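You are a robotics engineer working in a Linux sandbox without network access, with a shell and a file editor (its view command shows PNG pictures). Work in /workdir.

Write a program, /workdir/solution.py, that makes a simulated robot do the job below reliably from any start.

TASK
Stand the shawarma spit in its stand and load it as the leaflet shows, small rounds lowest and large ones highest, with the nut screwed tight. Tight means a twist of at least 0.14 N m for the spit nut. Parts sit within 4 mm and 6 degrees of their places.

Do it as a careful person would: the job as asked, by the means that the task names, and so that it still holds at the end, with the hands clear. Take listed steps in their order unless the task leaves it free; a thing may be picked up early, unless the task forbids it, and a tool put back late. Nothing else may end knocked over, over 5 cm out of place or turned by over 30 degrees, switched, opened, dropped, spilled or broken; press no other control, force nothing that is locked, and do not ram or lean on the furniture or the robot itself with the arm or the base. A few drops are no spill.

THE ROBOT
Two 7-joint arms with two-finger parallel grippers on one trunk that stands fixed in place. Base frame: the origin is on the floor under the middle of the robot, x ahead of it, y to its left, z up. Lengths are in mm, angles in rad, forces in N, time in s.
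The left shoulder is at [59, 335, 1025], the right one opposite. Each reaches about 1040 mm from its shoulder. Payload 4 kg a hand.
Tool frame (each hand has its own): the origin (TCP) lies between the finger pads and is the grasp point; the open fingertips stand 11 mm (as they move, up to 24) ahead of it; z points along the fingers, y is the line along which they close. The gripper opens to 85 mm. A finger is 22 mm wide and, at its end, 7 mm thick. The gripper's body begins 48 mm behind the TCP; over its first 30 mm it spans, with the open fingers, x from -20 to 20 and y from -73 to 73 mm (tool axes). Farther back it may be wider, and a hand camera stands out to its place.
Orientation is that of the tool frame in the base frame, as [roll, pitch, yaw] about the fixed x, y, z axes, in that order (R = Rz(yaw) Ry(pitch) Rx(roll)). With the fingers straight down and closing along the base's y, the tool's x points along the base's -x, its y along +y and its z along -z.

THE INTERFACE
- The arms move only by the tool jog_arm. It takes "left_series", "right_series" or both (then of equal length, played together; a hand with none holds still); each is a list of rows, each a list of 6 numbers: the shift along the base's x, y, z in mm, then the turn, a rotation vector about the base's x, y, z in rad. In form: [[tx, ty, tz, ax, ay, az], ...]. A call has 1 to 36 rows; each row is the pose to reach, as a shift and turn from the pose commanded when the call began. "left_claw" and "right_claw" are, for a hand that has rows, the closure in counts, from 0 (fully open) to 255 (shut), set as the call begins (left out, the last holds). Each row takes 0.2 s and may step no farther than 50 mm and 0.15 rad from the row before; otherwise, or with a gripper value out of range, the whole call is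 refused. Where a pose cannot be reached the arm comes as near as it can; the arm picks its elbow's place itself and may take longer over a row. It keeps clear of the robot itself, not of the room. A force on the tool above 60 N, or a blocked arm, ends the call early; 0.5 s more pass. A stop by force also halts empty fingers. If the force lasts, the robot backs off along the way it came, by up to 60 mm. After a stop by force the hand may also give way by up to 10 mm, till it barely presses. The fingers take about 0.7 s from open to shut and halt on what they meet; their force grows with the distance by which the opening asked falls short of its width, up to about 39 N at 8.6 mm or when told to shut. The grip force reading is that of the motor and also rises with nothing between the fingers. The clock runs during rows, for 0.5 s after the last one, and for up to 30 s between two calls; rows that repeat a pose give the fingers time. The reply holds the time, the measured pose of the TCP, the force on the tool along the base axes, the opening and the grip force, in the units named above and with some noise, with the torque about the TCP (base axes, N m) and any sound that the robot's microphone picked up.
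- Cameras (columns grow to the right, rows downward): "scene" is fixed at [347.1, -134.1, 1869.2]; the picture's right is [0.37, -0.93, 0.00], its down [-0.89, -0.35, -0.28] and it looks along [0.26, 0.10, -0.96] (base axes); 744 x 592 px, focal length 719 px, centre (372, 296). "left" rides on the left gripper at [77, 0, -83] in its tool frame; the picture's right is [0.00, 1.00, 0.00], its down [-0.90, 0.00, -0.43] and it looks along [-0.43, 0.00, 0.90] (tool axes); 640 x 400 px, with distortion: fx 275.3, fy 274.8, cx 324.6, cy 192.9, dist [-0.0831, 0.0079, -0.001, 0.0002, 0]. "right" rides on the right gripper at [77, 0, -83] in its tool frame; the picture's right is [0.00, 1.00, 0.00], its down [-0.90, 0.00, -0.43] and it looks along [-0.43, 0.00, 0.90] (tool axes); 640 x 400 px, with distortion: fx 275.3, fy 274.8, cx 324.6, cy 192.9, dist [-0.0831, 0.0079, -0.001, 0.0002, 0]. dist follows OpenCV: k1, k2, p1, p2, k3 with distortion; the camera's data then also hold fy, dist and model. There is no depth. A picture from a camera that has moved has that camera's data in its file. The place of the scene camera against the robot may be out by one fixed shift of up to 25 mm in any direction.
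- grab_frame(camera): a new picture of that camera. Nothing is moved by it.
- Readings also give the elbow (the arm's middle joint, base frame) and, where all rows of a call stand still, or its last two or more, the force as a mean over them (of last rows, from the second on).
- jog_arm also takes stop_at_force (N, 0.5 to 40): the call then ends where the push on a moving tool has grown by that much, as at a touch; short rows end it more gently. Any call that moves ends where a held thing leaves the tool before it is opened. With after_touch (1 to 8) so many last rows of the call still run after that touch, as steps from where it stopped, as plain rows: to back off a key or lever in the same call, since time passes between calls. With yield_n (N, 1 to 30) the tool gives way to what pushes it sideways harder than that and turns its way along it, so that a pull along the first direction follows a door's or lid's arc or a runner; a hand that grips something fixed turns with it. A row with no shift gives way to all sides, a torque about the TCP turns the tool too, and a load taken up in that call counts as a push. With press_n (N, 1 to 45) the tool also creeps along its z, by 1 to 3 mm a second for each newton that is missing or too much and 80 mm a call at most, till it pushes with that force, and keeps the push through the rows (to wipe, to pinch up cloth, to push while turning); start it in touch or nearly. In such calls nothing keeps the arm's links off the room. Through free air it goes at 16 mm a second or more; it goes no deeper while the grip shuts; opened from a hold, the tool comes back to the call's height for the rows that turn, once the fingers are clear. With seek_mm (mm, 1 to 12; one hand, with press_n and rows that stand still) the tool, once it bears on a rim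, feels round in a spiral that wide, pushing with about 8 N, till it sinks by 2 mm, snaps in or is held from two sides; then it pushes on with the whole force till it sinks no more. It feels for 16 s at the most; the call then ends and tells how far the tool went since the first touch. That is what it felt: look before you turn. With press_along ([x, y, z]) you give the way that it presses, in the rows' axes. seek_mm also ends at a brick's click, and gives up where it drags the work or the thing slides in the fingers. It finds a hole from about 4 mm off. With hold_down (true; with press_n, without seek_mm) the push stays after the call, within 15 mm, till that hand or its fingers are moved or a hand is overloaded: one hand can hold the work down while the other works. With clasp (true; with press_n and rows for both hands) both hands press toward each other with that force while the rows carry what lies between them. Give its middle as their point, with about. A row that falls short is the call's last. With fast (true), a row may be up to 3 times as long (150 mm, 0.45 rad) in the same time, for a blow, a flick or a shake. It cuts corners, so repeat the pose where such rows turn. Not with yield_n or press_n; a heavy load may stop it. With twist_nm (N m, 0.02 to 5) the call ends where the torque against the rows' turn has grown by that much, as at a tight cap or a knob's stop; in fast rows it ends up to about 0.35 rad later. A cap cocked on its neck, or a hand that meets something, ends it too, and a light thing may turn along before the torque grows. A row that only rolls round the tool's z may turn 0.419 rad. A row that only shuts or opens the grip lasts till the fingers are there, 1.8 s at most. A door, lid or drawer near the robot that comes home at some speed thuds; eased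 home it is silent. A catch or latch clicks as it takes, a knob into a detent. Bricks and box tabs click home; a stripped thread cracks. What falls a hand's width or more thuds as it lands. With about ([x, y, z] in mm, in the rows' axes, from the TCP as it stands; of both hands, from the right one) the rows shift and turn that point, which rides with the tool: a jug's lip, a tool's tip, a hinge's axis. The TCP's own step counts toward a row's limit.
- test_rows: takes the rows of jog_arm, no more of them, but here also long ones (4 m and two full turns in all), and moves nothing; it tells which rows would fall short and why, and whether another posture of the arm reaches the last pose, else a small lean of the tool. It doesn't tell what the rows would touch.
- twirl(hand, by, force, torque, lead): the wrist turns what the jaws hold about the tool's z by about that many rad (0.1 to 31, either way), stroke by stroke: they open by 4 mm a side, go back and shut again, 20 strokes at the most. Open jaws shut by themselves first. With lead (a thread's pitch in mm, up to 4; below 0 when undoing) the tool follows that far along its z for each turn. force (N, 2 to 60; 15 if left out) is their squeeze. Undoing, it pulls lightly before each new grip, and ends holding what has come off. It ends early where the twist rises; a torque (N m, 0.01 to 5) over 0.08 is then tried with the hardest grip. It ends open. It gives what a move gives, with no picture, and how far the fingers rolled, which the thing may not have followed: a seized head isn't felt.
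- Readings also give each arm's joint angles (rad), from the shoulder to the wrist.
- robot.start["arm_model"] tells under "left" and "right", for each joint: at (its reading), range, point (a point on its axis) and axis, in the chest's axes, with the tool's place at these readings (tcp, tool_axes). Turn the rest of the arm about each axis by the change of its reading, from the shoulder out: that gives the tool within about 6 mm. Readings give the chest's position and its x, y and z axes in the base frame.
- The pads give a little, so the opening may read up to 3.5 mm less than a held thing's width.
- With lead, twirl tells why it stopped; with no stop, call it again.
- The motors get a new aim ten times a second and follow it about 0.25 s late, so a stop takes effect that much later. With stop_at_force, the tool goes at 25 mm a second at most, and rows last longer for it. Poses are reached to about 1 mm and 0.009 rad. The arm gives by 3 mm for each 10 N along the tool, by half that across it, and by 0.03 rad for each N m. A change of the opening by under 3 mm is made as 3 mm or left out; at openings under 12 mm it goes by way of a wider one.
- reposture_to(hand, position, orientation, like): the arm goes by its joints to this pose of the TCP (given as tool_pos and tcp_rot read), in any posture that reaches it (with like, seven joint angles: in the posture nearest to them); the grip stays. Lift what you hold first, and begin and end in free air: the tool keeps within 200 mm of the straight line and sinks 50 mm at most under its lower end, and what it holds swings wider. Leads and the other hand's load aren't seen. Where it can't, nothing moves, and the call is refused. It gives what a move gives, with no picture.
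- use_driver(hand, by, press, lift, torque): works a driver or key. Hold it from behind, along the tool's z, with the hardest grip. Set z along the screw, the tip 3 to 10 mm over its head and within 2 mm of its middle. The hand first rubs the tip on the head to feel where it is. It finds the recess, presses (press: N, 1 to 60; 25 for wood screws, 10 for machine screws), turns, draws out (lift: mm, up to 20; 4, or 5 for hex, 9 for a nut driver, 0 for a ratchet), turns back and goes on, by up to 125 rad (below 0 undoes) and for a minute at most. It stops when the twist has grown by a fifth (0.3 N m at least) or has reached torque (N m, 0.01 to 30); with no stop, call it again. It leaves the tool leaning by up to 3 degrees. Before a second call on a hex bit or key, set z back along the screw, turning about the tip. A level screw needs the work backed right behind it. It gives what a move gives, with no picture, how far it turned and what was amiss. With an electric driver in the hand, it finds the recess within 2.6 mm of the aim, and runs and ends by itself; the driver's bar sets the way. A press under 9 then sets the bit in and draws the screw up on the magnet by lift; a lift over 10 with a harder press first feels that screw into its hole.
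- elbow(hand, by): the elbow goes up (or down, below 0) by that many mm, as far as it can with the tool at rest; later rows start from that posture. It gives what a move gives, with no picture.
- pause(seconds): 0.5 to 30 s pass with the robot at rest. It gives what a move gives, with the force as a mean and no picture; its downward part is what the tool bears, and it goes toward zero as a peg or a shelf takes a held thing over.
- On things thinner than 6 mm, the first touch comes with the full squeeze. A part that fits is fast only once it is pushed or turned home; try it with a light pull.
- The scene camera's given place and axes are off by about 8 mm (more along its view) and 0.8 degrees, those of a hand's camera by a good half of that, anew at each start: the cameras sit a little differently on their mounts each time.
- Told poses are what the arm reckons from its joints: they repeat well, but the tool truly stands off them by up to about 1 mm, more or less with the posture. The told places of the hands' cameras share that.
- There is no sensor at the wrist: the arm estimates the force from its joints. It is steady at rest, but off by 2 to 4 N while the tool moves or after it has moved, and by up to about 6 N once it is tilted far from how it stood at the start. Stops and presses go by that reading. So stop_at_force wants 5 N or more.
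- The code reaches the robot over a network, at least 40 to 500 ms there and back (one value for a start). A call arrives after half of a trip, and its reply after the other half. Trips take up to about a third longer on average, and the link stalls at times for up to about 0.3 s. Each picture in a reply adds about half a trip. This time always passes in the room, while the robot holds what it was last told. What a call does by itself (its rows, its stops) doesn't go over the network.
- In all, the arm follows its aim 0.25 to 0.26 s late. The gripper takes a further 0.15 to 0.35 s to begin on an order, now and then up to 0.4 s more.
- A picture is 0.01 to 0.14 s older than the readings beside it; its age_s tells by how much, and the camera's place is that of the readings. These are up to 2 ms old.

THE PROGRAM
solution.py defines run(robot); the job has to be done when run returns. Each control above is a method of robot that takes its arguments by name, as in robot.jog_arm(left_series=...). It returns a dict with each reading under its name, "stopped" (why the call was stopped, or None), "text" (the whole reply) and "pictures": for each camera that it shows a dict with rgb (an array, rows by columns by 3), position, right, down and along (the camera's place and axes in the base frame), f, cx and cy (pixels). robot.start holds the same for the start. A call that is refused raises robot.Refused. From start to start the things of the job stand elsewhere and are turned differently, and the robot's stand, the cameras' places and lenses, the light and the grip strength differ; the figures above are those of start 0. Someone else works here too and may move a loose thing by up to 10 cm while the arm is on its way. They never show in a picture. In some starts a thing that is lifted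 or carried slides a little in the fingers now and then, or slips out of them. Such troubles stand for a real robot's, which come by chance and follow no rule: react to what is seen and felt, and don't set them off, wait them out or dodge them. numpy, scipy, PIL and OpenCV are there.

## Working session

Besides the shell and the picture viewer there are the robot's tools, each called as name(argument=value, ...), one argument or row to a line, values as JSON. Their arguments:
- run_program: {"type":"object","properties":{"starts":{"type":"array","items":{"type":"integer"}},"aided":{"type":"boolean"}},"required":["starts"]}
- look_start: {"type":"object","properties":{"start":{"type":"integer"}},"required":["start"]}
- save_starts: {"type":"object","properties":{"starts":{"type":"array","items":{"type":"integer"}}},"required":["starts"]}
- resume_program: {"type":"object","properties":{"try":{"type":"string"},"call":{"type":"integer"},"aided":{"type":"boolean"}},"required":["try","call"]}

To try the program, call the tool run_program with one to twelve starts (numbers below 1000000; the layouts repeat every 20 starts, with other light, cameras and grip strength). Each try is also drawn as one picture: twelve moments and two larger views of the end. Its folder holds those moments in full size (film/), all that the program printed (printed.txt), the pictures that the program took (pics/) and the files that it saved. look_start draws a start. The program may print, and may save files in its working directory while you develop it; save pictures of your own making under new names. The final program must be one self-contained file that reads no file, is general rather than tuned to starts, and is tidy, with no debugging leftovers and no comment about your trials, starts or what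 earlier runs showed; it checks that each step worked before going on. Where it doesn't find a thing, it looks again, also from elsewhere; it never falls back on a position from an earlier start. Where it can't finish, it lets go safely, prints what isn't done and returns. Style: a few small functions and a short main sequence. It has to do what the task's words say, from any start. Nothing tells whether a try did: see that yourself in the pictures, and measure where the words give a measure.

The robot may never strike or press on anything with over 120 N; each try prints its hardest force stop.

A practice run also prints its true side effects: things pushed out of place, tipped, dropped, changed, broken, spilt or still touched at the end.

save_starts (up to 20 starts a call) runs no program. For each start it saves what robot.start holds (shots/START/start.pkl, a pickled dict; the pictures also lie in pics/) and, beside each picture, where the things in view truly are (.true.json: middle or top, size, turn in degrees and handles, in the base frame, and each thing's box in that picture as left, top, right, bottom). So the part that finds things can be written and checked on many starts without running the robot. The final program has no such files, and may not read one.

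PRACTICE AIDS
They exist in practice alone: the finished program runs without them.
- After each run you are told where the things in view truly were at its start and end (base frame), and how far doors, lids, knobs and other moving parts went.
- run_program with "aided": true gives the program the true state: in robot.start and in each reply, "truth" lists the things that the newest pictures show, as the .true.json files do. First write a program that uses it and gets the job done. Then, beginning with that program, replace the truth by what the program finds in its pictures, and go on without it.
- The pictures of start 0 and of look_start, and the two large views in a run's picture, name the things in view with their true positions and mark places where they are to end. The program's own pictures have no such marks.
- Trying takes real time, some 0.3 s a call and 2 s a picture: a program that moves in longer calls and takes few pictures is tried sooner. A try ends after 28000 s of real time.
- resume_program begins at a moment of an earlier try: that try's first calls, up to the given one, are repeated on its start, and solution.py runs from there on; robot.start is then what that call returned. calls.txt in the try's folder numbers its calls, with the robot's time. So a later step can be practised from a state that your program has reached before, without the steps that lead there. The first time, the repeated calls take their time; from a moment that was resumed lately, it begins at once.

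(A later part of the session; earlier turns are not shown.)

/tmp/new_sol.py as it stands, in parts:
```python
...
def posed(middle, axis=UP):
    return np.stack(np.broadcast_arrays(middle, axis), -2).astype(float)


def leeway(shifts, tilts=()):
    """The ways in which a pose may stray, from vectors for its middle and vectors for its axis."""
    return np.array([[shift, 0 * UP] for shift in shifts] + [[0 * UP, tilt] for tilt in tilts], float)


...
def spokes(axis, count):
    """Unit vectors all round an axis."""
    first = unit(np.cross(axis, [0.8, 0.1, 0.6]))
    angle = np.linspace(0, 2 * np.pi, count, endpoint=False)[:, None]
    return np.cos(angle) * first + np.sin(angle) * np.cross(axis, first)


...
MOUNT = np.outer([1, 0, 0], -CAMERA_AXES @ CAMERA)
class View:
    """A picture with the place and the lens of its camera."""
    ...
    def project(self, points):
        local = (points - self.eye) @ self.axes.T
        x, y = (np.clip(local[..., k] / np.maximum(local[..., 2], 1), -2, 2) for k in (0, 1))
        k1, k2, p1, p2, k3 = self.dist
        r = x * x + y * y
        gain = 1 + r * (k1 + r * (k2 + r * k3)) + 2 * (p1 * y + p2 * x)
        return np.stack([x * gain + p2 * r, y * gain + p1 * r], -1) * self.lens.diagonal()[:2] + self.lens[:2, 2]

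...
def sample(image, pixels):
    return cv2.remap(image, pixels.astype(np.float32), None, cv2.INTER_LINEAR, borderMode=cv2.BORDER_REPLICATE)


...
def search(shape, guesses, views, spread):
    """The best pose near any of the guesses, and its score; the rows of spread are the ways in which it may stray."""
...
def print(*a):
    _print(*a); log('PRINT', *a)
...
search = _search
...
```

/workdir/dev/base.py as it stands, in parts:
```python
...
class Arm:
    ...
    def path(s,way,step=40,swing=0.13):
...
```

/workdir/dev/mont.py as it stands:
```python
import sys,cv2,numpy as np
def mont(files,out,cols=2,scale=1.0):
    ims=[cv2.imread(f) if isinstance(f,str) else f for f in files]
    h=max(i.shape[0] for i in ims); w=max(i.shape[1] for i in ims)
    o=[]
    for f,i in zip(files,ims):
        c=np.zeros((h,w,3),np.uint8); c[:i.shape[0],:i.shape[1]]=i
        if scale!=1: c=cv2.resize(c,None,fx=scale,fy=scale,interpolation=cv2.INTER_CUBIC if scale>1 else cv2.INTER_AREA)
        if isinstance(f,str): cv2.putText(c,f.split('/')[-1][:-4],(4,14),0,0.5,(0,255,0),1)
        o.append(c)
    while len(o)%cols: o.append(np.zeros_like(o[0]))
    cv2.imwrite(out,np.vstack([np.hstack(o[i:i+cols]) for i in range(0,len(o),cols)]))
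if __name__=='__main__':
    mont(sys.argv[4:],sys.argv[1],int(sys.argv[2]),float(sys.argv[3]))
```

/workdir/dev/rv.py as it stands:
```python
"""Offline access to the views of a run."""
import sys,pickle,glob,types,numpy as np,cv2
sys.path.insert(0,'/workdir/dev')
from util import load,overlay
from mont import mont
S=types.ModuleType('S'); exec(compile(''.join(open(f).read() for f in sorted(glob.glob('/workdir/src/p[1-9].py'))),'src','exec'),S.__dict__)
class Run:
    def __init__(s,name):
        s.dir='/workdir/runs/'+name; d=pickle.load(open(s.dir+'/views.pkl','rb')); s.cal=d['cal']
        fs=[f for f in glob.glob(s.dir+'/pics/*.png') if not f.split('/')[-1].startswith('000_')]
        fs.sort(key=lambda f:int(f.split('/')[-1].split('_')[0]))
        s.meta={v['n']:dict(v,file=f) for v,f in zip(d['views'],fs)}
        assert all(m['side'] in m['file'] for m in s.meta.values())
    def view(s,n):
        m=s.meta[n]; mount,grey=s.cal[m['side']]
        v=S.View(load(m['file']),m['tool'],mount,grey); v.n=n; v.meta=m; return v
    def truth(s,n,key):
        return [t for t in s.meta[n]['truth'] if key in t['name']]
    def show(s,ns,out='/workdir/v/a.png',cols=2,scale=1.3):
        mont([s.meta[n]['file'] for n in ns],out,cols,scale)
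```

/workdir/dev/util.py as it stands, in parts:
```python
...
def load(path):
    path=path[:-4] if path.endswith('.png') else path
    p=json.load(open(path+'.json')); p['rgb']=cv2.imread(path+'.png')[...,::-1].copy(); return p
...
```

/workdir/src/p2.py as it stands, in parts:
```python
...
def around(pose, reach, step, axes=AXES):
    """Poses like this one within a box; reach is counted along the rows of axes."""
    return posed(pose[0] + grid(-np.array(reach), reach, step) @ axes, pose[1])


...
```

View /workdir/v/a.png

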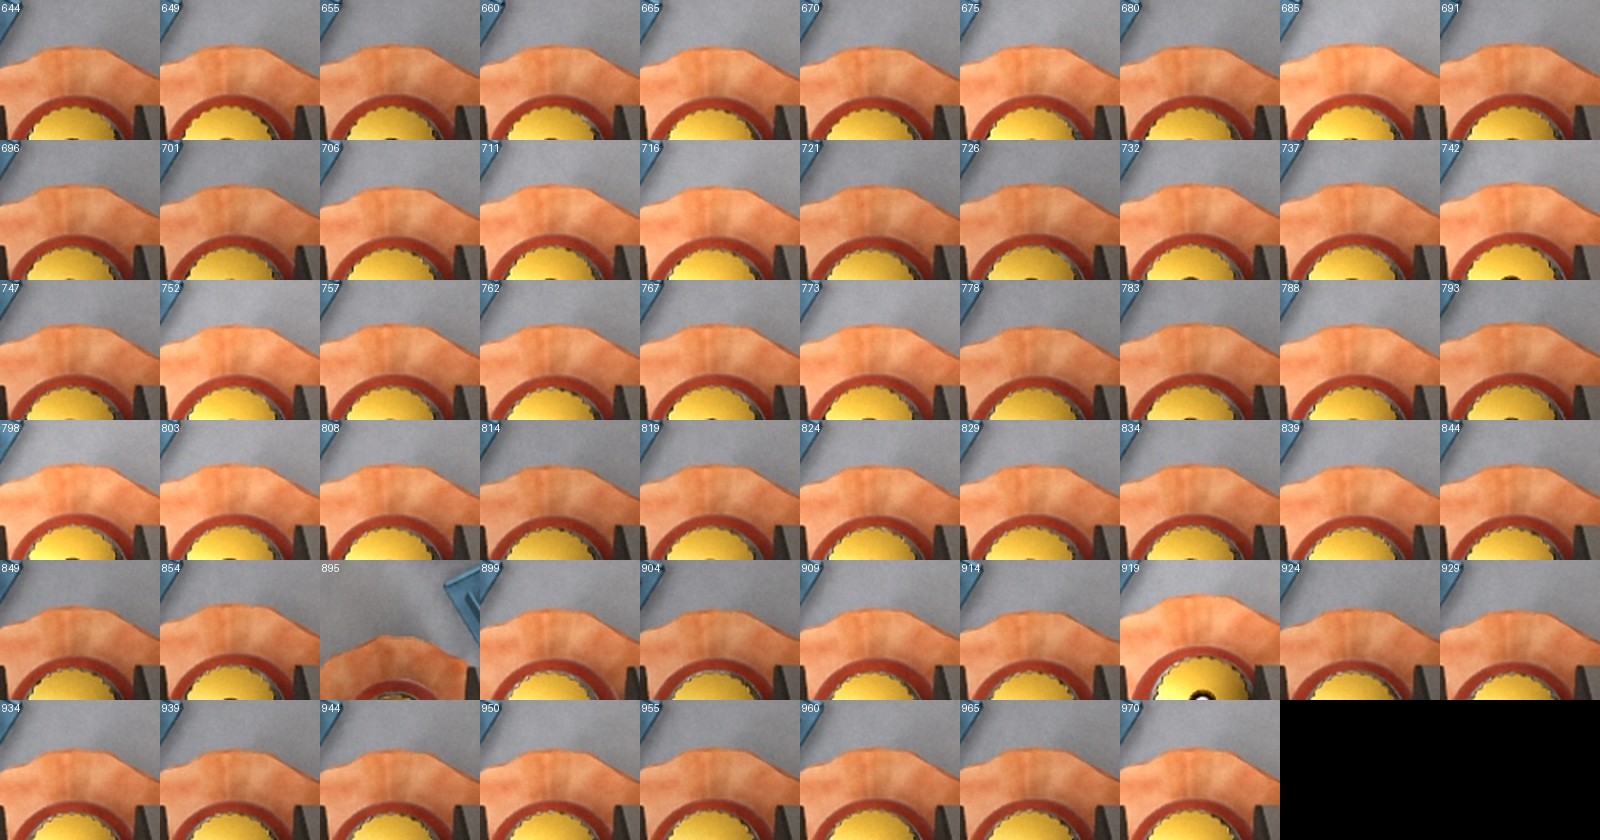

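```bash
cd /workdir; cat dev/util.py | head -30; cat > dev/k1.py <<'E'
import sys,glob; sys.path.insert(0,'/workdir/dev')
from rv import *
np.set_printoptions(precision=2,suppress=True,linewidth=200)
run=sys.argv[1]; lo=int(sys.argv[2])
fs=[f for f in sorted(glob.glob(f'/workdir/runs/{run}/pics/*left.png')) if int(f[-12:-9])>=lo]
mid=np.array([690,0,1001.])
for f in fs:
    p=load(f); ax=np.array([p['right'],p['down'],p['along']]); tool=np.array(p['position'])+S.MOUNT[0]@ax
    if abs(tool[2]-1012)>25: continue
    v=S.View(p,tool,S.MOUNT,np.zeros(2))
    pose,score=S.search(S.NUT,S.around(S.posed(mid),(10,10,0),1),[v],S.leeway(0.5*S.FLAT))
    ring=S.sample(v.smooth,v.project(pose[0]+7*S.UP+13.2*S.spokes(S.UP,240))[None])[0].sum(1)
    F=np.fft.rfft(ring)/240
    print(f[-12:-9],tool,pose[0],round(score,2),'phase',round(np.degrees(np.angle(F[24]))),'amp',abs(F[24]).round(1),'nb',abs(F[[22,23,25,26]]).round(1),p['age_s'])
E
python3 dev/k1.py 036_start205 540
```

```text
import json,glob,cv2,numpy as np
from mont import mont
np.set_printoptions(precision=2,suppress=True,linewidth=200)
def load(path):
    path=path[:-4] if path.endswith('.png') else path
    p=json.load(open(path+'.json')); p['rgb']=cv2.imread(path+'.png')[...,::-1].copy(); return p
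def files(run,pat='*t'): return [f for f in sorted(glob.glob(f'{run}/pics/{pat}.png')) if not f.split('/')[-1].startswith('000')]
def side(f): return f.split('_')[-1][:-4]
def overlay(v,pts,size=380,margin=12):
    px=v.project(pts); lo,hi=px.min(0)-margin,px.max(0)+margin; c=(lo+hi)/2; k=size/max(hi-lo)
    M=np.array([[k,0,size/2-k*c[0]],[0,k,size/2-k*c[1]]])
    im=cv2.warpAffine(np.ascontiguousarray(v.rgb[...,::-1]),M,(size,size),flags=cv2.INTER_CUBIC)
    for p in px@M[:,:2].T+M[:,2]: cv2.circle(im,tuple(np.round(p).astype(int).tolist()),1,(0,255,0),-1)
    return im
546 [ 681.85   -4.04 1026.89] [ 693.3    5.4 1001. ] 0.64 phase -35 amp 18.1 nb [2.2 8.8 5.4 1.2] 0.041
552 [ 681.1    -3.85 1027.37] [ 693.27    5.39 1001.  ] 0.72 phase 152 amp 17.8 nb [1.4 4.2 4.6 2. ] 0.033
557 [ 681.82   -4.64 1026.99] [ 693.25    5.25 1001.  ] 0.67 phase -30 amp 20.8 nb [2.  8.  4.6 0.7] 0.023
562 [ 681.27   -3.88 1026.79] [ 693.33    5.39 1001.  ] 0.72 phase 164 amp 20.8 nb [1.8 5.6 4.2 2.1] 0.034
567 [ 681.82   -3.92 1025.57] [ 693.2     5.47 1001.  ] 0.67 phase -108 amp 21.4 nb [ 2.8 10.6  5.6  3. ] 0.024
572 [ 681.22   -3.57 1026.57] [ 693.18    5.61 1001.  ] 0.67 phase 56 amp 21.2 nb [1.8 4.3 6.5 1.9] 0.041
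577 [ 681.82   -4.29 1025.88] [ 693.3    5.5 1001. ] 0.68 phase -126 amp 24.9 nb [3.  5.4 4.  3.1] 0.045
582 [ 681.88   -3.63 1026.18] [ 693.02    5.46 1001.  ] 0.68 phase 69 amp 24.5 nb [3.8 9.3 5.8 1. ] 0.048
588 [ 681.07   -4.07 1025.3 ] [ 693.12    5.47 1001.  ] 0.7 phase -108 amp 25.6 nb [ 5.5 11.5  6.7  1.1] 0.026
593 [ 681.5    -3.19 1025.37] [ 693.2     5.23 1001.  ] 0.66 phase 65 amp 26.3 nb [ 4.5 10.6  7.2  0.7] 0.027
598 [ 681.23   -4.16 1025.29] [ 693.25    5.39 1001.  ] 0.7 phase -122 amp 26.5 nb [3.2 7.8 9.4 2.3] 0.024
603 [ 681.42   -4.08 1024.56] [ 693.01    5.33 1001.  ] 0.68 phase 82 amp 28.2 nb [ 6.9 11.9  6.2  1.3] 0.022
608 [ 681.54   -4.58 1025.58] [ 693.03    5.24 1001.  ] 0.71 phase -112 amp 26.2 nb [3.5 9.1 6.7 1. ] 0.025
613 [ 681.08   -3.43 1024.68] [ 692.89    4.93 1001.  ] 0.67 phase 49 amp 28.1 nb [2.7 9.3 8.3 0.8] 0.049
619 [ 681.37   -3.23 1024.59] [ 693.13    5.1  1001.  ] 0.72 phase -139 amp 25.8 nb [ 5.   9.2 11.   2.6] 0.04
624 [ 681.05   -3.45 1024.18] [ 692.9     5.35 1001.  ] 0.7 phase 44 amp 26.3 nb [4.7 8.1 8.9 2.1] 0.034
629 [ 681.38   -4.26 1023.48] [ 693.1     5.23 1001.  ] 0.71 phase -141 amp 29.7 nb [6.1 7.5 7.5 3.1] 0.021
634 [ 680.86   -3.97 1023.28] [ 692.99    5.17 1001.  ] 0.69 phase -31 amp 32.3 nb [ 4.1 10.3 11.   2.7] 0.042
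639 [ 680.8    -4.34 1022.98] [ 692.97    5.1  1001.  ] 0.74 phase 139 amp 32.6 nb [ 6.8 12.8 12.1  3.7] 0.046
644 [ 681.23   -3.81 1023.86] [ 693.24    5.1  1001.  ] 0.69 phase -28 amp 28.2 nb [ 5.5 10.7  8.3  1.1] 0.023
649 [ 681.8    -5.09 1022.88] [ 692.99    5.24 1001.  ] 0.72 phase 162 amp 35.1 nb [4.7 6.1 7.8 2. ] 0.03
655 [ 681.05   -3.73 1023.39] [ 692.77    5.49 1001.  ] 0.7 phase -115 amp 31.3 nb [ 5.8 10.5 10.1  3.5] 0.024
660 [ 681.45   -4.31 1023.38] [ 693.09    5.04 1001.  ] 0.69 phase 33 amp 30.5 nb [ 3.6  9.1 13.7  1.3] 0.034
665 [ 682.16   -3.76 1022.68] [ 693.12    5.16 1001.  ] 0.72 phase -148 amp 30.9 nb [ 7.7  8.1 11.7  3.6] 0.045
670 [ 682.12   -4.06 1022.28] [ 692.99    5.1  1001.  ] 0.69 phase 37 amp 33.4 nb [6.7 8.9 8.9 1.5] 0.045
675 [ 681.32   -3.97 1022.69] [ 692.77    5.09 1001.  ] 0.7 phase -144 amp 30.8 nb [ 7.9 13.7 11.7  3.3] 0.036
680 [ 681.83   -4.34 1022.08] [ 693.02    5.06 1001.  ] 0.72 phase -99 amp 30.7 nb [ 6.5 11.4 13.1  1.7] 0.043
685 [ 681.33   -4.1  1021.99] [ 692.93    5.21 1001.  ] 0.67 phase 69 amp 31.8 nb [ 8.7 11.   9.1  3.9] 0.037
691 [ 681.16   -3.82 1021.49] [ 692.83    4.98 1001.  ] 0.69 phase -98 amp 29.1 nb [ 5.4 13.4 11.5  1.6] 0.028
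696 [ 681.66   -4.56 1021.89] [ 692.9     4.66 1001.  ] 0.71 phase 110 amp 29.0 nb [ 7.2 11.  11.   3.7] 0.031
701 [ 681.58   -4.09 1021.49] [ 692.82    5.   1001.  ] 0.7 phase -108 amp 28.0 nb [ 6.1 12.8 11.9  3.8] 0.025
706 [ 681.95   -3.88 1021.37] [ 692.95    5.06 1001.  ] 0.68 phase 50 amp 29.1 nb [ 9.9 12.2  8.8  2.7] 0.039
711 [ 681.33   -4.12 1020.68] [ 692.75    4.92 1001.  ] 0.7 phase -140 amp 29.1 nb [ 7.2 14.8 12.   5.1] 0.043
716 [ 681.95   -3.67 1020.58] [ 692.84    4.83 1001.  ] 0.69 phase 33 amp 24.9 nb [8.9 8.8 9.6 1. ] 0.023
721 [ 682.16   -3.65 1020.67] [ 692.65    5.07 1001.  ] 0.73 phase 31 amp 25.8 nb [ 9.5 12.5 12.1  4.2] 0.034
726 [ 680.95   -3.88 1020.98] [ 692.72    5.02 1001.  ] 0.71 phase 31 amp 21.2 nb [ 4.7 11.6 13.6  2.1] 0.041
732 [ 680.79   -4.5  1020.78] [ 692.54    4.92 1001.  ] 0.72 phase 22 amp 20.7 nb [ 8.   9.9 11.8  4.3] 0.039
737 [ 681.31   -3.75 1020.49] [ 692.76    5.13 1001.  ] 0.72 phase 32 amp 23.1 nb [ 5.9 12.  11.1  1.4] 0.046
742 [ 680.82   -4.3  1020.48] [ 692.99    5.02 1001.  ] 0.71 phase 27 amp 27.2 nb [ 7.7 11.3 11.4  4.6] 0.033
747 [ 681.87   -4.42 1020.68] [ 692.99    4.7  1001.  ] 0.71 phase 33 amp 29.3 nb [ 6.6 12.7 13.8  2. ] 0.041
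752 [ 681.31   -3.63 1020.68] [ 692.8     5.12 1001.  ] 0.69 phase 26 amp 24.4 nb [ 6.8 11.6 12.2  2.4] 0.028
757 [ 681.82   -4.19 1020.08] [ 692.9     4.83 1001.  ] 0.72 phase 34 amp 27.1 nb [ 3.8 12.7 13.1  1.8] 0.048
762 [ 681.99   -3.61 1020.69] [ 692.85    5.07 1001.  ] 0.69 phase 23 amp 25.1 nb [11.6 11.3 16.5  8. ] 0.042
767 [ 681.38   -4.01 1020.49] [ 692.76    4.79 1001.  ] 0.71 phase 32 amp 26.7 nb [ 7.7 14.9 11.9  1.8] 0.049
773 [ 681.23   -4.48 1020.47] [ 692.63    5.15 1001.  ] 0.68 phase 21 amp 30.0 nb [11.1 13.7 14.3  3.7] 0.036
778 [ 681.35   -3.19 1020.57] [ 692.66    5.2  1001.  ] 0.71 phase 24 amp 24.4 nb [10.4 12.2 12.6  4.2] 0.023
783 [ 681.2    -4.37 1021.09] [ 692.74    4.99 1001.  ] 0.72 phase 26 amp 24.8 nb [ 9.2 13.1 15.3  3.1] 0.027
788 [ 681.31   -3.32 1020.09] [ 692.86    5.2  1001.  ] 0.68 phase 15 amp 20.5 nb [ 9.5 10.9 11.9  4.8] 0.027
793 [ 681.12   -3.69 1019.99] [ 692.72    5.26 1001.  ] 0.7 phase 16 amp 24.7 nb [11.3 12.5 14.   5.1] 0.023
798 [ 680.81   -3.7  1020.98] [ 692.67    5.15 1001.  ] 0.7 phase 20 amp 22.3 nb [ 9.2 11.7 14.5  5.5] 0.031
803 [ 681.35   -4.32 1020.88] [ 692.93    4.94 1001.  ] 0.7 phase 34 amp 21.9 nb [ 8.6 11.2 14.3  2.5] 0.045
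808 [ 682.09   -4.37 1020.29] [ 692.86    4.96 1001.  ] 0.73 phase 25 amp 26.0 nb [ 8.  10.6 10.7  3.7] 0.023
814 [ 681.91   -3.87 1020.38] [ 692.66    5.03 1001.  ] 0.7 phase 27 amp 26.1 nb [ 6.1  8.9 14.   6.5] 0.05
819 [ 681.55   -4.03 1020.78] [ 692.67    5.08 1001.  ] 0.72 phase 29 amp 26.9 nb [ 8.8 12.9 10.8  0.9] 0.044
824 [ 681.53   -3.36 1020.57] [ 692.82    5.2  1001.  ] 0.72 phase 28 amp 18.6 nb [ 9.  14.7 13.2  3. ] 0.044
829 [ 681.66   -3.93 1020.18] [ 692.7     5.35 1001.  ] 0.69 phase 3 amp 30.2 nb [ 8.5 12.4 13.5  5.4] 0.035
834 [ 681.53   -3.66 1020.58] [ 692.96    5.43 1001.  ] 0.72 phase 17 amp 23.6 nb [10.2 12.7 17.2  2.8] 0.035
839 [ 681.89   -3.59 1020.88] [ 693.07    5.01 1001.  ] 0.7 phase 22 amp 20.8 nb [ 7.5 11.4 15.9  3. ] 0.026
844 [ 681.99   -3.81 1020.68] [ 692.99    5.14 1001.  ] 0.69 phase 21 amp 26.5 nb [ 7.  12.3 16.   3.3] 0.036
849 [ 681.67   -3.78 1021.18] [ 692.71    4.83 1001.  ] 0.7 phase 30 amp 26.8 nb [ 7.7 10.7 12.6  3.2] 0.039
854 [ 681.24   -4.32 1020.58] [ 692.77    4.95 1001.  ] 0.72 phase 18 amp 23.2 nb [11.1 13.6 17.8  3.6] 0.032
899 [ 682.38   -4.28 1026.28] [ 692.86    5.04 1001.  ] 0.69 phase 16 amp 20.2 nb [ 5.3  9.8 16.6  5.2] 0.04
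904 [ 681.74   -3.42 1026.56] [ 692.88    4.97 1001.  ] 0.69 phase -31 amp 21.7 nb [ 7.3 10.7  9.3  3.5] 0.051
909 [ 682.33   -3.57 1026.19] [ 693.16    4.96 1001.  ] 0.7 phase -29 amp 23.0 nb [ 7.1  9.5 14.   4.8] 0.038
914 [ 681.64   -3.78 1026.97] [ 692.88    5.05 1001.  ] 0.67 phase -50 amp 23.8 nb [ 7.4  8.1 13.8  5.3] 0.045
919 [ 677.85   -2.05 1019.16] [ 692.62    5.03 1001.  ] 0.63 phase -39 amp 20.9 nb [10.   8.6  9.3  7.9] 0.021
924 [ 681.92   -3.3  1026.29] [ 692.91    5.05 1001.  ] 0.7 phase 19 amp 24.3 nb [ 7.3 10.2 13.5  4.9] 0.036
929 [ 682.33   -2.91 1026.09] [ 692.87    5.18 1001.  ] 0.67 phase 5 amp 27.0 nb [ 8.9 12.8 11.4  1.4] 0.043
934 [ 681.94   -2.98 1025.78] [ 692.73    4.96 1001.  ] 0.68 phase 4 amp 22.9 nb [ 4.9  9.2 13.4  4.8] 0.05
939 [ 682.3    -3.34 1025.98] [ 692.7     5.09 1001.  ] 0.71 phase 7 amp 25.3 nb [ 5.4 10.  12.1  5.9] 0.031
944 [ 682.74   -2.93 1025.08] [ 692.98    5.39 1001.  ] 0.7 phase 11 amp 24.7 nb [ 8.2 12.   9.4  2. ] 0.03
950 [ 681.56   -3.46 1025.88] [ 692.66    5.21 1001.  ] 0.67 phase 14 amp 23.6 nb [ 4.7 10.  12.6  4.9] 0.037
955 [ 681.79   -3.87 1025.28] [ 692.91    5.12 1001.  ] 0.68 phase 2 amp 25.0 nb [10.6 10.1 13.3  5.1] 0.05
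960 [ 681.48   -3.5  1024.88] [ 692.91    5.32 1001.  ] 0.73 phase 8 amp 22.4 nb [ 2.7 10.4 13.3  3.9] 0.037
965 [ 681.96   -3.74 1025.28] [ 692.85    5.15 1001.  ] 0.68 phase 1 amp 27.0 nb [ 8.6 11.7 13.1  6.2] 0.028
970 [ 681.86   -3.94 1024.58] [ 692.92    5.08 1001.  ] 0.68 phase 27 amp 26.9 nb [10.6  9.7  9.8  3.1] 0.035
```

```bash
cd /workdir; grep -l "pause\|moment" dev/*.py; for s in 113 114 116 117 118 119 12; do echo -n "$s: "; grep -h "twist" runs/034_start$s/log.txt | awk '{print $2}' | tail -9 | tr '\n' ' '; grep "stroke:" runs/034_start$s/log.txt | tail -4 | head -2 | sed 's/.* w / w /' | cut -c1-16 | tr '\n' ' '; echo; done; for d in runs/02[1-9]_start*; do n=$(grep -c twist $d/log.txt 2>/dev/null); if [ "${n:-0}" -gt 5 ]; then echo -n "$d ($n): "; grep -h "  twist" $d/log.txt | awk '{print $2}' | tail -9 | tr '\n' ' ';  grep "stroke:" $d/log.txt | tail -4 | head -2 | sed 's/.* w / w /' | cut -c1-16 | tr '\n' ' '; echo; fi; done; sed -n 700,716p runs/036_start205/calls.txt
```

```text
dev/base.py
dev/e10.py
dev/e11.py
dev/final_036.py
dev/n1.py
dev/n6.py
dev/n7.py
dev/n8.py
113: 0.2 0.04 0.03 0.28 0.33 0.22 0.4 0.32 0.17  w 27.6 24.2 q [  w 28.1 23.8 q [ 
114: -0.15 0.11 0.05 0.34 0.23 0.29 0.18 0.49 0.2  w 27.6 38.0 q [  w 28.1 37.7 q [ 
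116: 0.19 0.44 0.06 0.11 0.08 0.13 0.25 0.28 0.3  w 28.1 34.6 q [  w 27.7 35.3 q [ 
117: 0.01 0.05 0.27 0.01 0.05 0.06 0.22 0.3 0.34  w 27.5 31.7 q [  w 27.9 31.7 q [ 
118: 0.28 0.34 0.12 0.13 0.11 0.11 0.2 0.2 0.19  w 27.6 23.7 q [  w 26.9 23.9 q [ 
119: -0.04 0.28 0.16 0.25 0.17 0.03 0.43 0.12 0.48  w 27.3 31.2 q [  w 27.6 31.8 q [ 
12: -0.15 0.2 0.03 -0.03 -0.06 0.63 0.5 0.39 0.5  w 26.9 31.8 q [  w 27.5 31.6 q [ 
runs/021_start0 (25): -0.02 0.01 0.22 0.2 0.31 0.29 0.34 0.04 0.0  w 27.2 38.8 q [  w 27.5 38.7 q [ 
runs/021_start1 (26): 0.05 0.01 0.44 0.29 0.37 0.49 0.31 0.47 0.37  w 28.0 34.0 q [  w 27.6 33.5 q [ 
runs/021_start10 (27): -0.01 -0.03 0.21 0.17 0.1 0.12 0.07 0.11 0.29  w 27.5 25.1 q [  w 26.9 25.9 q [ 
runs/021_start4 (37): 0.08 0.14 0.13 0.13 0.2 0.06 0.16 0.1 0.23  w 27.2 19.2 q [  w 27.6 19.3 q [ 
runs/021_start5 (26): 0.05 -0.02 0.17 -0.02 0.14 0.13 0.23 0.16 0.37  w 26.9 34.2 q [  w 27.7 33.5 q [ 
runs/021_start6 (26): -0.21 -0.05 0.21 0.25 0.25 0.27 0.01 0.11 0.15  w 27.2 30.4 q [  w 27.6 30.1 q [ 
runs/021_start7 (30): 0.07 0.14 0.09 0.1 -0.05 0.14 0.12 0.13 0.41  w 27.6 26.3 q [  w 28.1 26.7 q [ 
runs/021_start8 (45): 0.15 0.05 -0.01 0.1 0.11 0.14 0.17 0.22 0.15  w 27.1 26.1 q [  w 27.6 25.4 q [ 
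700 1493.8 s jog_arm
701 1496.7 s jog_arm
702 1497.1 s grab_frame
703 1498.8 s jog_arm
704 1501.7 s jog_arm
705 1503.2 s jog_arm
706 1506.1 s jog_arm
707 1506.5 s grab_frame
708 1508.2 s jog_arm
709 1511.1 s jog_arm
710 1512.5 s jog_arm
711 1515.5 s jog_arm
712 1515.9 s grab_frame
713 1517.6 s jog_arm
714 1520.5 s jog_arm
715 1522.0 s jog_arm
716 1525.0 s jog_arm
```

```bash
cd /workdir; for f in n6 n7 n8; do echo "=== $f"; cat dev/$f.py | cut -c1-220; done; for d in runs/01[6-9]_* runs/02[0-6]_*; do echo -n "$d: "; tail -c 300 $d/solution.py | tr '\n' ' ' | cut -c150-300; echo; done
```

```text
=== n6

def _ang(arm):
    z = arm.axes[:, 2]; return -np.degrees(np.arctan2(z[1], z[0]))
def _run0(robot):
    bench = Bench(robot)
    bench.get_bearings()
    bench.found = find_parts(bench, [NUT])
    stand_spit(bench)
    bench.top = bench.spit[0, 2] + 215
    load(bench, NUT)
    arm, middle, lowest = bench.left, bench.spit[0] + TIP * UP, bench.spit[0, 2] + SHOULDER + NUT.height / 2
    for each in bench.arms:
        each.home()
    arm.reposture(arm.stance(*SURVEY[0]), WRIST_DOWN)
    arm.opening = 45
    arm.go(about_nut(arm, middle + 50 * UP, 28))
    middle, _ = knurls(arm, middle)
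    arm.go(about_nut(arm, middle, 28), step=10, stop_at_force=10)
    arm.go(*[about_nut(arm, middle, angle) for angle in STROKE[8::-1]])
    log('MIDDLE', middle.tolist(), lowest)
    TS = (0.1, 0.14, 0.18, 0.22, 0.28, 0.36)
    for i in range(48):
        seq = lambda a, b, n: [about_nut(arm, middle, x) for x in np.linspace(a, b, n + 1)[1:]]
        if i < 21:
            arm.grip(0); arm.go(*seq(-28, 45, 11)); arm.grip(38)
            middle[2] = max(lowest, middle[2] - 0.28)
        else:
            arm.go(*seq(40, 45, 2))
        arm.go(*seq(45, 52, 3))
        arm.grip(0); m0 = arm.read('moment')
        ok = arm.move(*seq(52, 84, 12), twist_nm=TS[i % 6])
        m1 = arm.read('moment'); txt = arm.reply['stopped']; a = _ang(arm)
        arm.grip(38); m2 = arm.read('moment')
        arm.look()
        log('TEST', i, TS[i % 6], ok, round(a, 1), m0, m1, m2, txt, _T('nut'))
        arm.go(*(seq(a, -28, 17) if i < 20 else seq(a, 40, 8)))
    arm.release(45, 50 * UP)
    bench.clear_hands()
=== n7

def _ang(arm):
    z = arm.axes[:, 2]; return -np.degrees(np.arctan2(z[1], z[0]))
def _run0(robot):
    bench = Bench(robot); arm = bench.left; arm.opening = 38
    middle = arm.place + arm.axes @ NUT_IN_HAND
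    start = arm.place, arm.axes
    for F, step in ((12, 2), (20, 2), (34, 2), (None, 2), (None, 0.5)):
        arm.move(start); arm.move(start); arm.move(start); arm.grip(0); f0 = arm.read('wrist_force'); z0 = arm.place[2]
        ok = arm.shift(-12 * UP, step=step, **(dict(stop_at_force=F) if F else {}))
        txt = arm.reply['text']; f1 = arm.read('wrist_force'); z1 = arm.place[2]
        arm.reply = robot.pause(seconds=1); f2 = arm.read('wrist_force')
        arm.reply = robot.pause(seconds=2); f3 = arm.read('wrist_force')
        arm.grip(38); f4 = arm.read('wrist_force')
        log('TEST', F, ok, round(z1 - z0, 1), f0, f1, f2, f3, f4)
        if F == 12: log(txt)
    arm.move(start); arm.move(start); arm.move(start)
    for k in range(10):
        rate = (0.12, 0.03)[k % 2]
        seq = lambda a, b: [about_nut(arm, middle, x) for x in np.linspace(a, b, int(abs(b - a) / np.degrees(rate * 0.95)) + 2)[1:]]
        arm.grip(0); m0 = arm.read('moment')
        arm.go(*seq(40, 70)); m1 = arm.read('moment')
        arm.reply = robot.pause(seconds=1); m2 = arm.read('moment')
        arm.reply = robot.pause(seconds=2); m3 = arm.read('moment')
        arm.grip(38); m4 = arm.read('moment')
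        arm.reply = robot.pause(seconds=1); m5 = arm.read('moment')
        log('TWIST', rate, np.array([m0, m1, m2, m3, m4, m5])[:, 2])
        arm.go(*seq(70, 40))
=== n8

def _run0(robot):
    bench = Bench(robot); arm = bench.left; arm.opening = 38
    middle = np.array([689.5, -0.53, 1001.45])
    seq = lambda a, b: [about_nut(arm, middle, x) for x in np.linspace(a, b, int(abs(b - a) / 6.7) + 2)[1:]]
    at = 40; res = {}
    for k in range(8):
        for a, b in ((-28, 39.5), (-28, 54.5), (-28, 69.5), (-28, 84.5), (40, 70)):
            arm.go(*seq(at, a)); arm.grip(0)
            arm.go(*seq(a, b)); m1 = arm.read('moment'); f1 = arm.read('wrist_force')
            arm.grip(38); m4 = arm.read('moment'); f4 = arm.read('wrist_force'); at = b
            res.setdefault((a, b), []).append(np.r_[m1 - m4, f1 - f4])
    for k, v in res.items():
        v = np.array(v); log('TWIST', k, v[:, 2], v.mean(0), v.std(0))
runs/016_start2: k0(a, h); log('  knurl', r[0][0], np.degrees(r[1]) / 24); return r     globals()['knurl'] = kn     screw_nut(bench, arm, watcher, held)     arm.home() 

runs/016_start7: k0(a, h); log('  knurl', r[0][0], np.degrees(r[1]) / 24); return r     globals()['knurl'] = kn     screw_nut(bench, arm, watcher, held)     arm.home() 

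runs/017_start2:   arm.move(*[at(a, t) for a in np.linspace(hi, lo, 16)[1:]])             arm.move(*[at(a, t) for a in np.linspace(lo, 55, 10)[1:]])         arm.home() 

runs/018_start2: VEY[1:] + SURVEY[:1]])             arm.go(arm.stance((560, 335, 1110), 0, 30)); arm.go(arm.stance((580, 335, 1080), 0, 70)); arm.go(arm.stance(*HOME)) 

runs/019_start0: ))         arm.shift(20 * UP, step=10); arm.shift(-20 * UP, step=10)         arm.grip(w); arm.go((place + back, axes), (place + back + 90 * UP, axes)) 

runs/019_start1: ))         arm.shift(20 * UP, step=10); arm.shift(-20 * UP, step=10)         arm.grip(w); arm.go((place + back, axes), (place + back + 90 * UP, axes)) 

runs/019_start2: ))         arm.shift(20 * UP, step=10); arm.shift(-20 * UP, step=10)         arm.grip(w); arm.go((place + back, axes), (place + back + 90 * UP, axes)) 

runs/019_start3: ))         arm.shift(20 * UP, step=10); arm.shift(-20 * UP, step=10)         arm.grip(w); arm.go((place + back, axes), (place + back + 90 * UP, axes)) 

runs/020_start2:  find_parts(bench, [NUT])     stand_spit(bench)     bench.top = bench.spit[0, 2] + 215     load(bench, NUT)     tighten(bench)     bench.clear_hands() 

runs/020_start9:  find_parts(bench, [NUT])     stand_spit(bench)     bench.top = bench.spit[0, 2] + 215     load(bench, NUT)     tighten(bench)     bench.clear_hands() 

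runs/021_start0:    phase', round(np.degrees(r[1]))); return r def run(robot):     try: _run0(_Spy(robot))     except BaseException: log(traceback.format_exc()); raise 

runs/021_start1:    phase', round(np.degrees(r[1]))); return r def run(robot):     try: _run0(_Spy(robot))     except BaseException: log(traceback.format_exc()); raise 

runs/021_start10:    phase', round(np.degrees(r[1]))); return r def run(robot):     try: _run0(_Spy(robot))     except BaseException: log(traceback.format_exc()); raise 

runs/021_start4:    phase', round(np.degrees(r[1]))); return r def run(robot):     try: _run0(_Spy(robot))     except BaseException: log(traceback.format_exc()); raise 

runs/021_start5:    phase', round(np.degrees(r[1]))); return r def run(robot):     try: _run0(_Spy(robot))     except BaseException: log(traceback.format_exc()); raise 

runs/021_start6:    phase', round(np.degrees(r[1]))); return r def run(robot):     try: _run0(_Spy(robot))     except BaseException: log(traceback.format_exc()); raise 

runs/021_start7:    phase', round(np.degrees(r[1]))); return r def run(robot):     try: _run0(_Spy(robot))     except BaseException: log(traceback.format_exc()); raise 

runs/021_start8:    phase', round(np.degrees(r[1]))); return r def run(robot):     try: _run0(_Spy(robot))     except BaseException: log(traceback.format_exc()); raise 

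runs/022_start4: , 1), m0, m1, m2, txt, _T('nut'))         arm.go(*(seq(a, -28, 17) if i < 20 else seq(a, 40, 8)))     arm.release(45, 50 * UP)     bench.clear_hands() 

runs/022_start8: , 1), m0, m1, m2, txt, _T('nut'))         arm.go(*(seq(a, -28, 17) if i < 20 else seq(a, 40, 8)))     arm.release(45, 50 * UP)     bench.clear_hands() 

runs/023_start4: , 1), m0, m1, m2, txt, _T('nut'))         arm.go(*(seq(a, -28, 17) if i < 20 else seq(a, 40, 8)))     arm.release(45, 50 * UP)     bench.clear_hands() 

runs/023_start8: , 1), m0, m1, m2, txt, _T('nut'))         arm.go(*(seq(a, -28, 17) if i < 20 else seq(a, 40, 8)))     arm.release(45, 50 * UP)     bench.clear_hands() 

runs/024_start4: ly = robot.pause(seconds=1); m5 = arm.read('moment')         log('TWIST', rate, np.array([m0, m1, m2, m3, m4, m5])[:, 2])         arm.go(*seq(70, 40)) 

runs/025_start4: ly = robot.pause(seconds=1); m5 = arm.read('moment')         log('TWIST', rate, np.array([m0, m1, m2, m3, m4, m5])[:, 2])         arm.go(*seq(70, 40)) 

runs/026_start4: efault((a, b), []).append(np.r_[m1 - m4, f1 - f4])     for k, v in res.items():         v = np.array(v); log('TWIST', k, v[:, 2], v.mean(0), v.std(0)) 
```

```bash
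cd /workdir; for d in runs/023_start4 runs/024_start4 runs/025_start4 runs/026_start4; do echo == $d; grep -A3 -hE "TEST|TWIST" $d/log.txt | grep -E "TEST|TWIST|^ *[-0-9\[].*\]" | grep -v " jog \| pau " | cut -c1-200 | tail -28; done; grep -h "stroke:" runs/021_start4/log.txt | tail -8 | cut -c1-140; grep -h " take:" runs/021_start4/log.txt | awk '{print}' | grep -v "w [0-9.]* 0\.[0-9]" | cut -c1-120 | head -20
```

```text
== runs/023_start4
TEST 20 0.18 False 65.7 [0.18 0.1  0.13] [0.06 0.21 0.02] [0.05 0.21 0.  ] stopped in row 7 (left hand): the torque grew by the amount asked; the commanded pose is now the measured one ([690.0, 0.0, 1
TEST 21 0.22 True 84.2 [ 0.21 -0.31  0.28] [ 0.09 -0.13  0.15] [ 0.06 -0.14  0.15] None ([690.0, 0.0, 1002.0], -35.0, [994.0, 1009.0])
TEST 22 0.28 True 83.7 [-0.1   0.08  0.2 ] [0.29 0.24 0.01] [0.12 0.13 0.03] None ([690.0, 0.0, 1002.0], -66.0, [994.0, 1009.0])
TEST 23 0.36 True 84.1 [-0.01  0.11  0.08] [ 0.11 -0.04  0.26] [0.08 0.07 0.19] None ([690.0, 0.0, 1002.0], -98.0, [994.0, 1009.0])
TEST 24 0.1 False 54.5 [0.13 0.12 0.01] [-0.01 -0.04  0.07] [ 0.07 -0.09  0.08] stopped in row 3 (left hand): the torque grew by the amount asked; the commanded pose is now the measured one ([690.0, 0
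TEST 25 0.14 False 61.8 [0.03 0.27 0.05] [0.23 0.   0.26] [0.2  0.12 0.15] stopped in row 5 (left hand): the torque grew by the amount asked; the commanded pose is now the measured one ([690.0, 0.0, 1
TEST 26 0.18 True 84.3 [ 0.05 -0.11  0.4 ] [ 0.09 -0.01  0.18] [ 0.12 -0.04  0.14] None ([690.0, -1.0, 1002.0], -118.0, [994.0, 1009.0])
TEST 27 0.22 False 56.3 [ 0.22  0.18 -0.07] [0.08 0.1  0.03] [0.14 0.05 0.08] stopped in row 4 (left hand): the torque grew by the amount asked; the commanded pose is now the measured one ([690.0, 0.0
TEST 28 0.28 False 68.5 [0.14 0.21 0.13] [0.18 0.23 0.02] [0.21 0.23 0.01] stopped in row 7 (left hand): the torque grew by the amount asked; the commanded pose is now the measured one ([690.0, 0.0, 1
TEST 29 0.36 True 84.0 [0.08 0.04 0.42] [-0.02  0.17  0.13] [ 0.09  0.19 -0.03] None ([690.0, 0.0, 1002.0], -123.0, [994.0, 1009.0])
TEST 30 0.1 True 83.8 [-0.25 -0.13  0.24] [0.06 0.14 0.15] [ 0.15  0.07 -0.02] None ([690.0, 0.0, 1002.0], -123.0, [994.0, 1009.0])
TEST 31 0.14 False 55.8 [ 0.02  0.01 -0.08] [-0.04 -0.04  0.08] [-0.03 -0.02  0.1 ] stopped in row 3 (left hand): the torque grew by the amount asked; the commanded pose is now the measured one ([690.
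TEST 32 0.18 False 53.2 [-0.14  0.19 -0.12] [-0.04 -0.15  0.15] [ 0.07 -0.28  0.23] stopped in row 3 (left hand): the torque grew by the amount asked; the commanded pose is now the measured one ([690.
TEST 33 0.22 False 63.2 [ 0.21  0.26 -0.03] [ 0.11 -0.08 -0.02] [ 0.1  -0.04 -0.05] stopped in row 5 (left hand): the torque grew by the amount asked; the commanded pose is now the measured one ([690.
TEST 34 0.28 True 84.1 [0.13 0.07 0.38] [-0.01  0.21  0.1 ] [ 0.02  0.11 -0.02] None ([690.0, 0.0, 1002.0], -123.0, [994.0, 1009.0])
TEST 35 0.36 False 64.1 [0.24 0.19 0.06] [0.04 0.08 0.1 ] [0.09 0.02 0.12] stopped in row 7 (left hand): the torque grew by the amount asked; the commanded pose is now the measured one ([690.0, 0.0, 1
TEST 36 0.1 False 58.7 [-0.02  0.1   0.12] [0.18 0.04 0.15] [0.17 0.05 0.12] stopped in row 4 (left hand): the torque grew by the amount asked; the commanded pose is now the measured one ([690.0, 0.0,
TEST 37 0.14 False 66.1 [-0.02 -0.02  0.17] [-0.22  0.15  0.02] [-0.18  0.15 -0.04] stopped in row 7 (left hand): the torque grew by the amount asked; the commanded pose is now the measured one ([690.
TEST 38 0.18 True 84.0 [0.08 0.09 0.16] [0.11 0.07 0.17] [0.13 0.06 0.09] None ([690.0, 0.0, 1002.0], -124.0, [994.0, 1009.0])
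TEST 39 0.22 False 64.0 [0.08 0.09 0.14] [ 0.06 -0.21  0.3 ] [ 0.   -0.1   0.16] stopped in row 6 (left hand): the torque grew by the amount asked; the commanded pose is now the measured one ([690.0, 
TEST 40 0.28 False 55.8 [0.13 0.27 0.04] [-0.05  0.05  0.12] [ 0.06 -0.02  0.11] stopped in row 3 (left hand): the torque grew by the amount asked; the commanded pose is now the measured one ([690.0, 
TEST 41 0.36 True 83.4 [-0.22 -0.16  0.11] [-0.03  0.05  0.02] [0.05 0.02 0.04] None ([690.0, 0.0, 1002.0], -124.0, [994.0, 1009.0])
TEST 42 0.1 False 56.0 [-0.05  0.06  0.02] [ 0.33 -0.16  0.42] [ 0.32 -0.12  0.41] stopped in row 3 (left hand): the torque grew by the amount asked; the commanded pose is now the measured one ([690.0
TEST 43 0.14 False 62.9 [0.5  0.18 0.16] [-0.21  0.17 -0.14] [-0.07  0.03 -0.11] stopped in row 6 (left hand): the torque grew by the amount asked; the commanded pose is now the measured one ([690.0, 
TEST 44 0.18 False 64.5 [0.05 0.15 0.15] [-0.02  0.18  0.03] [-0.06  0.17  0.02] stopped in row 7 (left hand): the torque grew by the amount asked; the commanded pose is now the measured one ([690.0, 
TEST 45 0.22 False 61.3 [-0.15  0.31 -0.2 ] [-0.24 -0.08 -0.03] [-0.08  0.1   0.01] stopped in row 5 (left hand): the torque grew by the amount asked; the commanded pose is now the measured one ([690.
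TEST 46 0.28 True 83.6 [-0.11 -0.09  0.08] [-0.14  0.14  0.  ] [-0.05  0.1  -0.08] None ([690.0, 0.0, 1001.0], -123.0, [994.0, 1009.0])
TEST 47 0.36 True 84.2 [-0.12  0.07  0.14] [-0.33  0.05  0.16] [-0.18  0.    0.16] None ([690.0, 0.0, 1002.0], -124.0, [994.0, 1009.0])
== runs/024_start4
TEST 8 False -0.1 [ 0.1 -0.4 -2. ] [ 0.   0.2 -0.7] [ 0.4 -0.3 -1. ] [ 0.5 -0.2 -1. ] [ 0.4 -0.4 -0.3]
TEST 12 False -1.0 [ 0.5  0.4 -0.8] [-0.1  1.4 11.1] [ 0.1  1.  10.8] [ 0.2  1.1 10.9] [ 1.3 -0.1 -0.5]
== runs/025_start4
TEST 12 False -0.5 [-0.1  0.  -1.5] [-0.1 -0.6 -0.9] [ 0.8  0.1 -1.3] [ 0.5  0.1 -1.3] [ 0.2 -0.2 -1.3]
TEST 20 False -0.5 [-0.2 -0.1  1.5] [-2.2  0.9 13. ] [-2.   0.7 13.2] [-1.8  0.6 13.5] [-0.4 -1.1  1.2]
TEST 34 False -1.7 [ 0.8 -2.8  0. ] [ 0.6 -2.  11.1] [ 0.4 -2.  10.9] [ 0.3 -1.9 11.1] [ 1.7 -2.7  1. ]
TEST None False -0.4 [-0.2 -0.7 -1. ] [-2.1  0.1 11.3] [-1.9 -0.1 11. ] [-2.1 -0.1 11.3] [-0.1 -0.7 -0.6]
TEST None False -2.4 [-0.8  0.3 -0.9] [-0.7  0.6  9.3] [-0.8  0.6  9.6] [-0.9  0.9  9.6] [-0.7 -0.4 -1.3]
TWIST 0.12 [ 0.03  0.37  0.38  0.36 -0.12 -0.09]
TWIST 0.03 [0.11 0.15 0.09 0.08 0.01 0.01]
TWIST 0.12 [0.01 0.38 0.33 0.3  0.03 0.05]
TWIST 0.03 [0.13 0.12 0.12 0.12 0.17 0.17]
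TWIST 0.12 [-0.09  0.34  0.3   0.31 -0.02  0.  ]
TWIST 0.03 [0.   0.23 0.19 0.2  0.1  0.07]
TWIST 0.12 [ 0.2   0.32  0.28  0.28 -0.02 -0.01]
TWIST 0.03 [0.08 0.22 0.21 0.23 0.15 0.13]
TWIST 0.12 [-0.03  0.14  0.12  0.16  0.06  0.03]
TWIST 0.03 [0.03 0.26 0.28 0.28 0.02 0.01]
== runs/026_start4
TWIST (-28, 39.5) [0.21 0.14 0.18 0.16 0.46 0.1  0.26 0.31] [ 0.07 -0.09  0.23  1.38  0.15 -0.02] [0.11 0.12 0.11 0.84 1.42 0.53]
TWIST (-28, 54.5) [0.18 0.11 0.09 0.08 0.05 0.12 0.04 0.05] [ 0.04 -0.03  0.09  0.61  0.09  0.1 ] [0.03 0.05 0.04 0.26 0.36 0.1 ]
TWIST (-28, 69.5) [ 0.08  0.19 -0.03  0.16  0.24  0.19  0.17  0.11] [-0.02  0.01  0.14  0.24 -1.12 -0.29] [0.09 0.07 0.08 0.48 0.85 0.67]
TWIST (-28, 84.5) [0.   0.06 0.05 0.   0.01 0.06 0.08 0.01] [ 0.02  0.01  0.03 -0.15 -0.17  0.24] [0.05 0.03 0.03 0.19 0.22 0.72]
TWIST (40, 70) [0.28 0.39 0.07 0.21 0.34 0.07 0.28 0.19] [-0.05 -0.1   0.23 -0.71 -0.38 -0.28] [0.2  0.1  0.11 0.98 1.13 1.14]
 591 1155.0 jog stroke:822             l [ 682.6   -3.5 1020.2] F [ 1. -1.  2.] w 27.2 19.4 q [ 1.1  0.9  0.8  1.   0.1  1.1 -1.1] 
 592 1159.2 jog stroke:825             l [ 688.6    6.3 1020.5] F [ 2. -2.  0.] w 27.6 20.1 q [-0.1  0.9 -0.8  0.9 -0.1  1.1  1.2] 
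 593 1160.4 jog stroke:827             l [ 688.5    6.2 1020.5] F [ 1. -2. -0.] w 38.0 0.2 q [-0.1  0.9 -0.8  0.9 -0.1  1.1  1.2] 
 594 1164.4 jog stroke:830             l [ 682.2   -3.2 1021. ] F [ 0. -1.  0.] w 38.0 0.1 q [ 1.1  0.9  0.8  1.   0.1  1.1 -1.2] 
 596 1166.0 jog stroke:822             l [ 682.3   -3.4 1020.3] F [ 0. -2.  1.] w 27.2 19.2 q [ 1.1  0.9  0.8  1.   0.1  1.1 -1.2] 
 597 1170.1 jog stroke:825             l [ 688.7    6.2 1020.1] F [ 0. -3.  1.] w 27.6 19.3 q [-0.1  0.9 -0.8  0.9 -0.1  1.1  1.2] 
 598 1171.3 jog stroke:827             l [ 687.9    6.8 1020.3] F [-0. -3.  2.] w 38.0 0.0 q [-0.1  0.9 -0.8  0.9 -0.1  1.1  1.2] 
 599 1175.5 jog stroke:830             l [ 682.6   -3.9 1019.2] F [2. 2. 1.] w 38.0 0.1 q [ 1.1  0.9  0.8  1.   0.1  1.1 -1.1] 
  63  141.8 jog take:733               r [ 714.9 -193.6  805.3] F [-0.  1.  0.] w 6.0 19.3 q [ 0.5  1.   0.2  2.  -0.3 -
  87  189.2 jog take:733               l [715.7 286.4 807.6] F [ 0. -2. -1.] w 13.7 6.2 q [ 0.4  1.   0.4  2.1 -0.  -1.1
 110  233.2 jog take:733               r [ 712.9 -287.8  807.4] F [-0.  2. -0.] w 13.7 7.8 q [ 0.3  1.   0.3  2.1 -0.  -
 132  275.0 jog take:733               r [ 709.9 -332.   814. ] F [-1.  0.  0.] w 13.3 5.6 q [ 0.2  1.   0.2  2.1  0.1 -
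 158  324.6 jog take:733               l [709.8 241.9 821. ] F [ 0. -1.  1.] w 13.7 7.2 q [ 0.4  1.   0.3  2.1 -0.2 -1. 
 182  368.5 jog take:733               r [ 709.1 -147.9  820.7] F [-2.  2. -0.] w 13.7 6.5 q [ 0.7  1.   0.4  2.  -0.4 -
 204  410.3 jog take:733               r [ 707.8 -377.1  820.7] F [-0.  1.  3.] w 13.7 7.4 q [ 0.   1.   0.2  2.1  0.2 -
 227  452.8 jog take:733               l [711.7 194.4 813.9] F [ 0. -2.  2.] w 13.3 5.4 q [ 0.5  1.   0.3  2.  -0.3 -1. 
 250  493.1 jog take:733               r [ 700.1 -240.6  834.2] F [-1.  2.  2.] w 13.3 8.6 q [ 0.4  0.9  0.2  2.1 -0.2 -
 275  537.2 jog take:733               l [704.1 149.2 834.4] F [ 0. -2.  1.] w 13.3 9.1 q [ 0.7  1.   0.3  2.  -0.4 -0.9
 296  573.0 jog take:733               l [704.8 333.2 834.2] F [ 1. -2.  2.] w 13.3 9.5 q [ 0.1  0.9  0.1  2.1  0.1 -1.1
 318  611.2 jog take:733               r [ 536.8 -151.9  764.1] F [-1.  1.  1.] w 54.3 9.3 q [ 0.2  0.8 -0.   2.3  0.3 -
 339  646.5 jog take:733               r [ 641.7 -272.1  767.8] F [-0.  1.  1.] w 52.0 6.2 q [ 0.   0.9  0.2  2.   1.  -
 361  680.4 jog take:733               r [ 634.  -371.1  764.7] F [-1.  1.  1.] w 35.6 19.8 q [-0.3  0.9  0.1  2.   1.2 
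 384  714.5 jog take:733               l [630.2 282.8 765.1] F [ 2. -1.  2.] w 27.6 20.0 q [-0.8  1.3 -1.1  2.   2.3  0.
```

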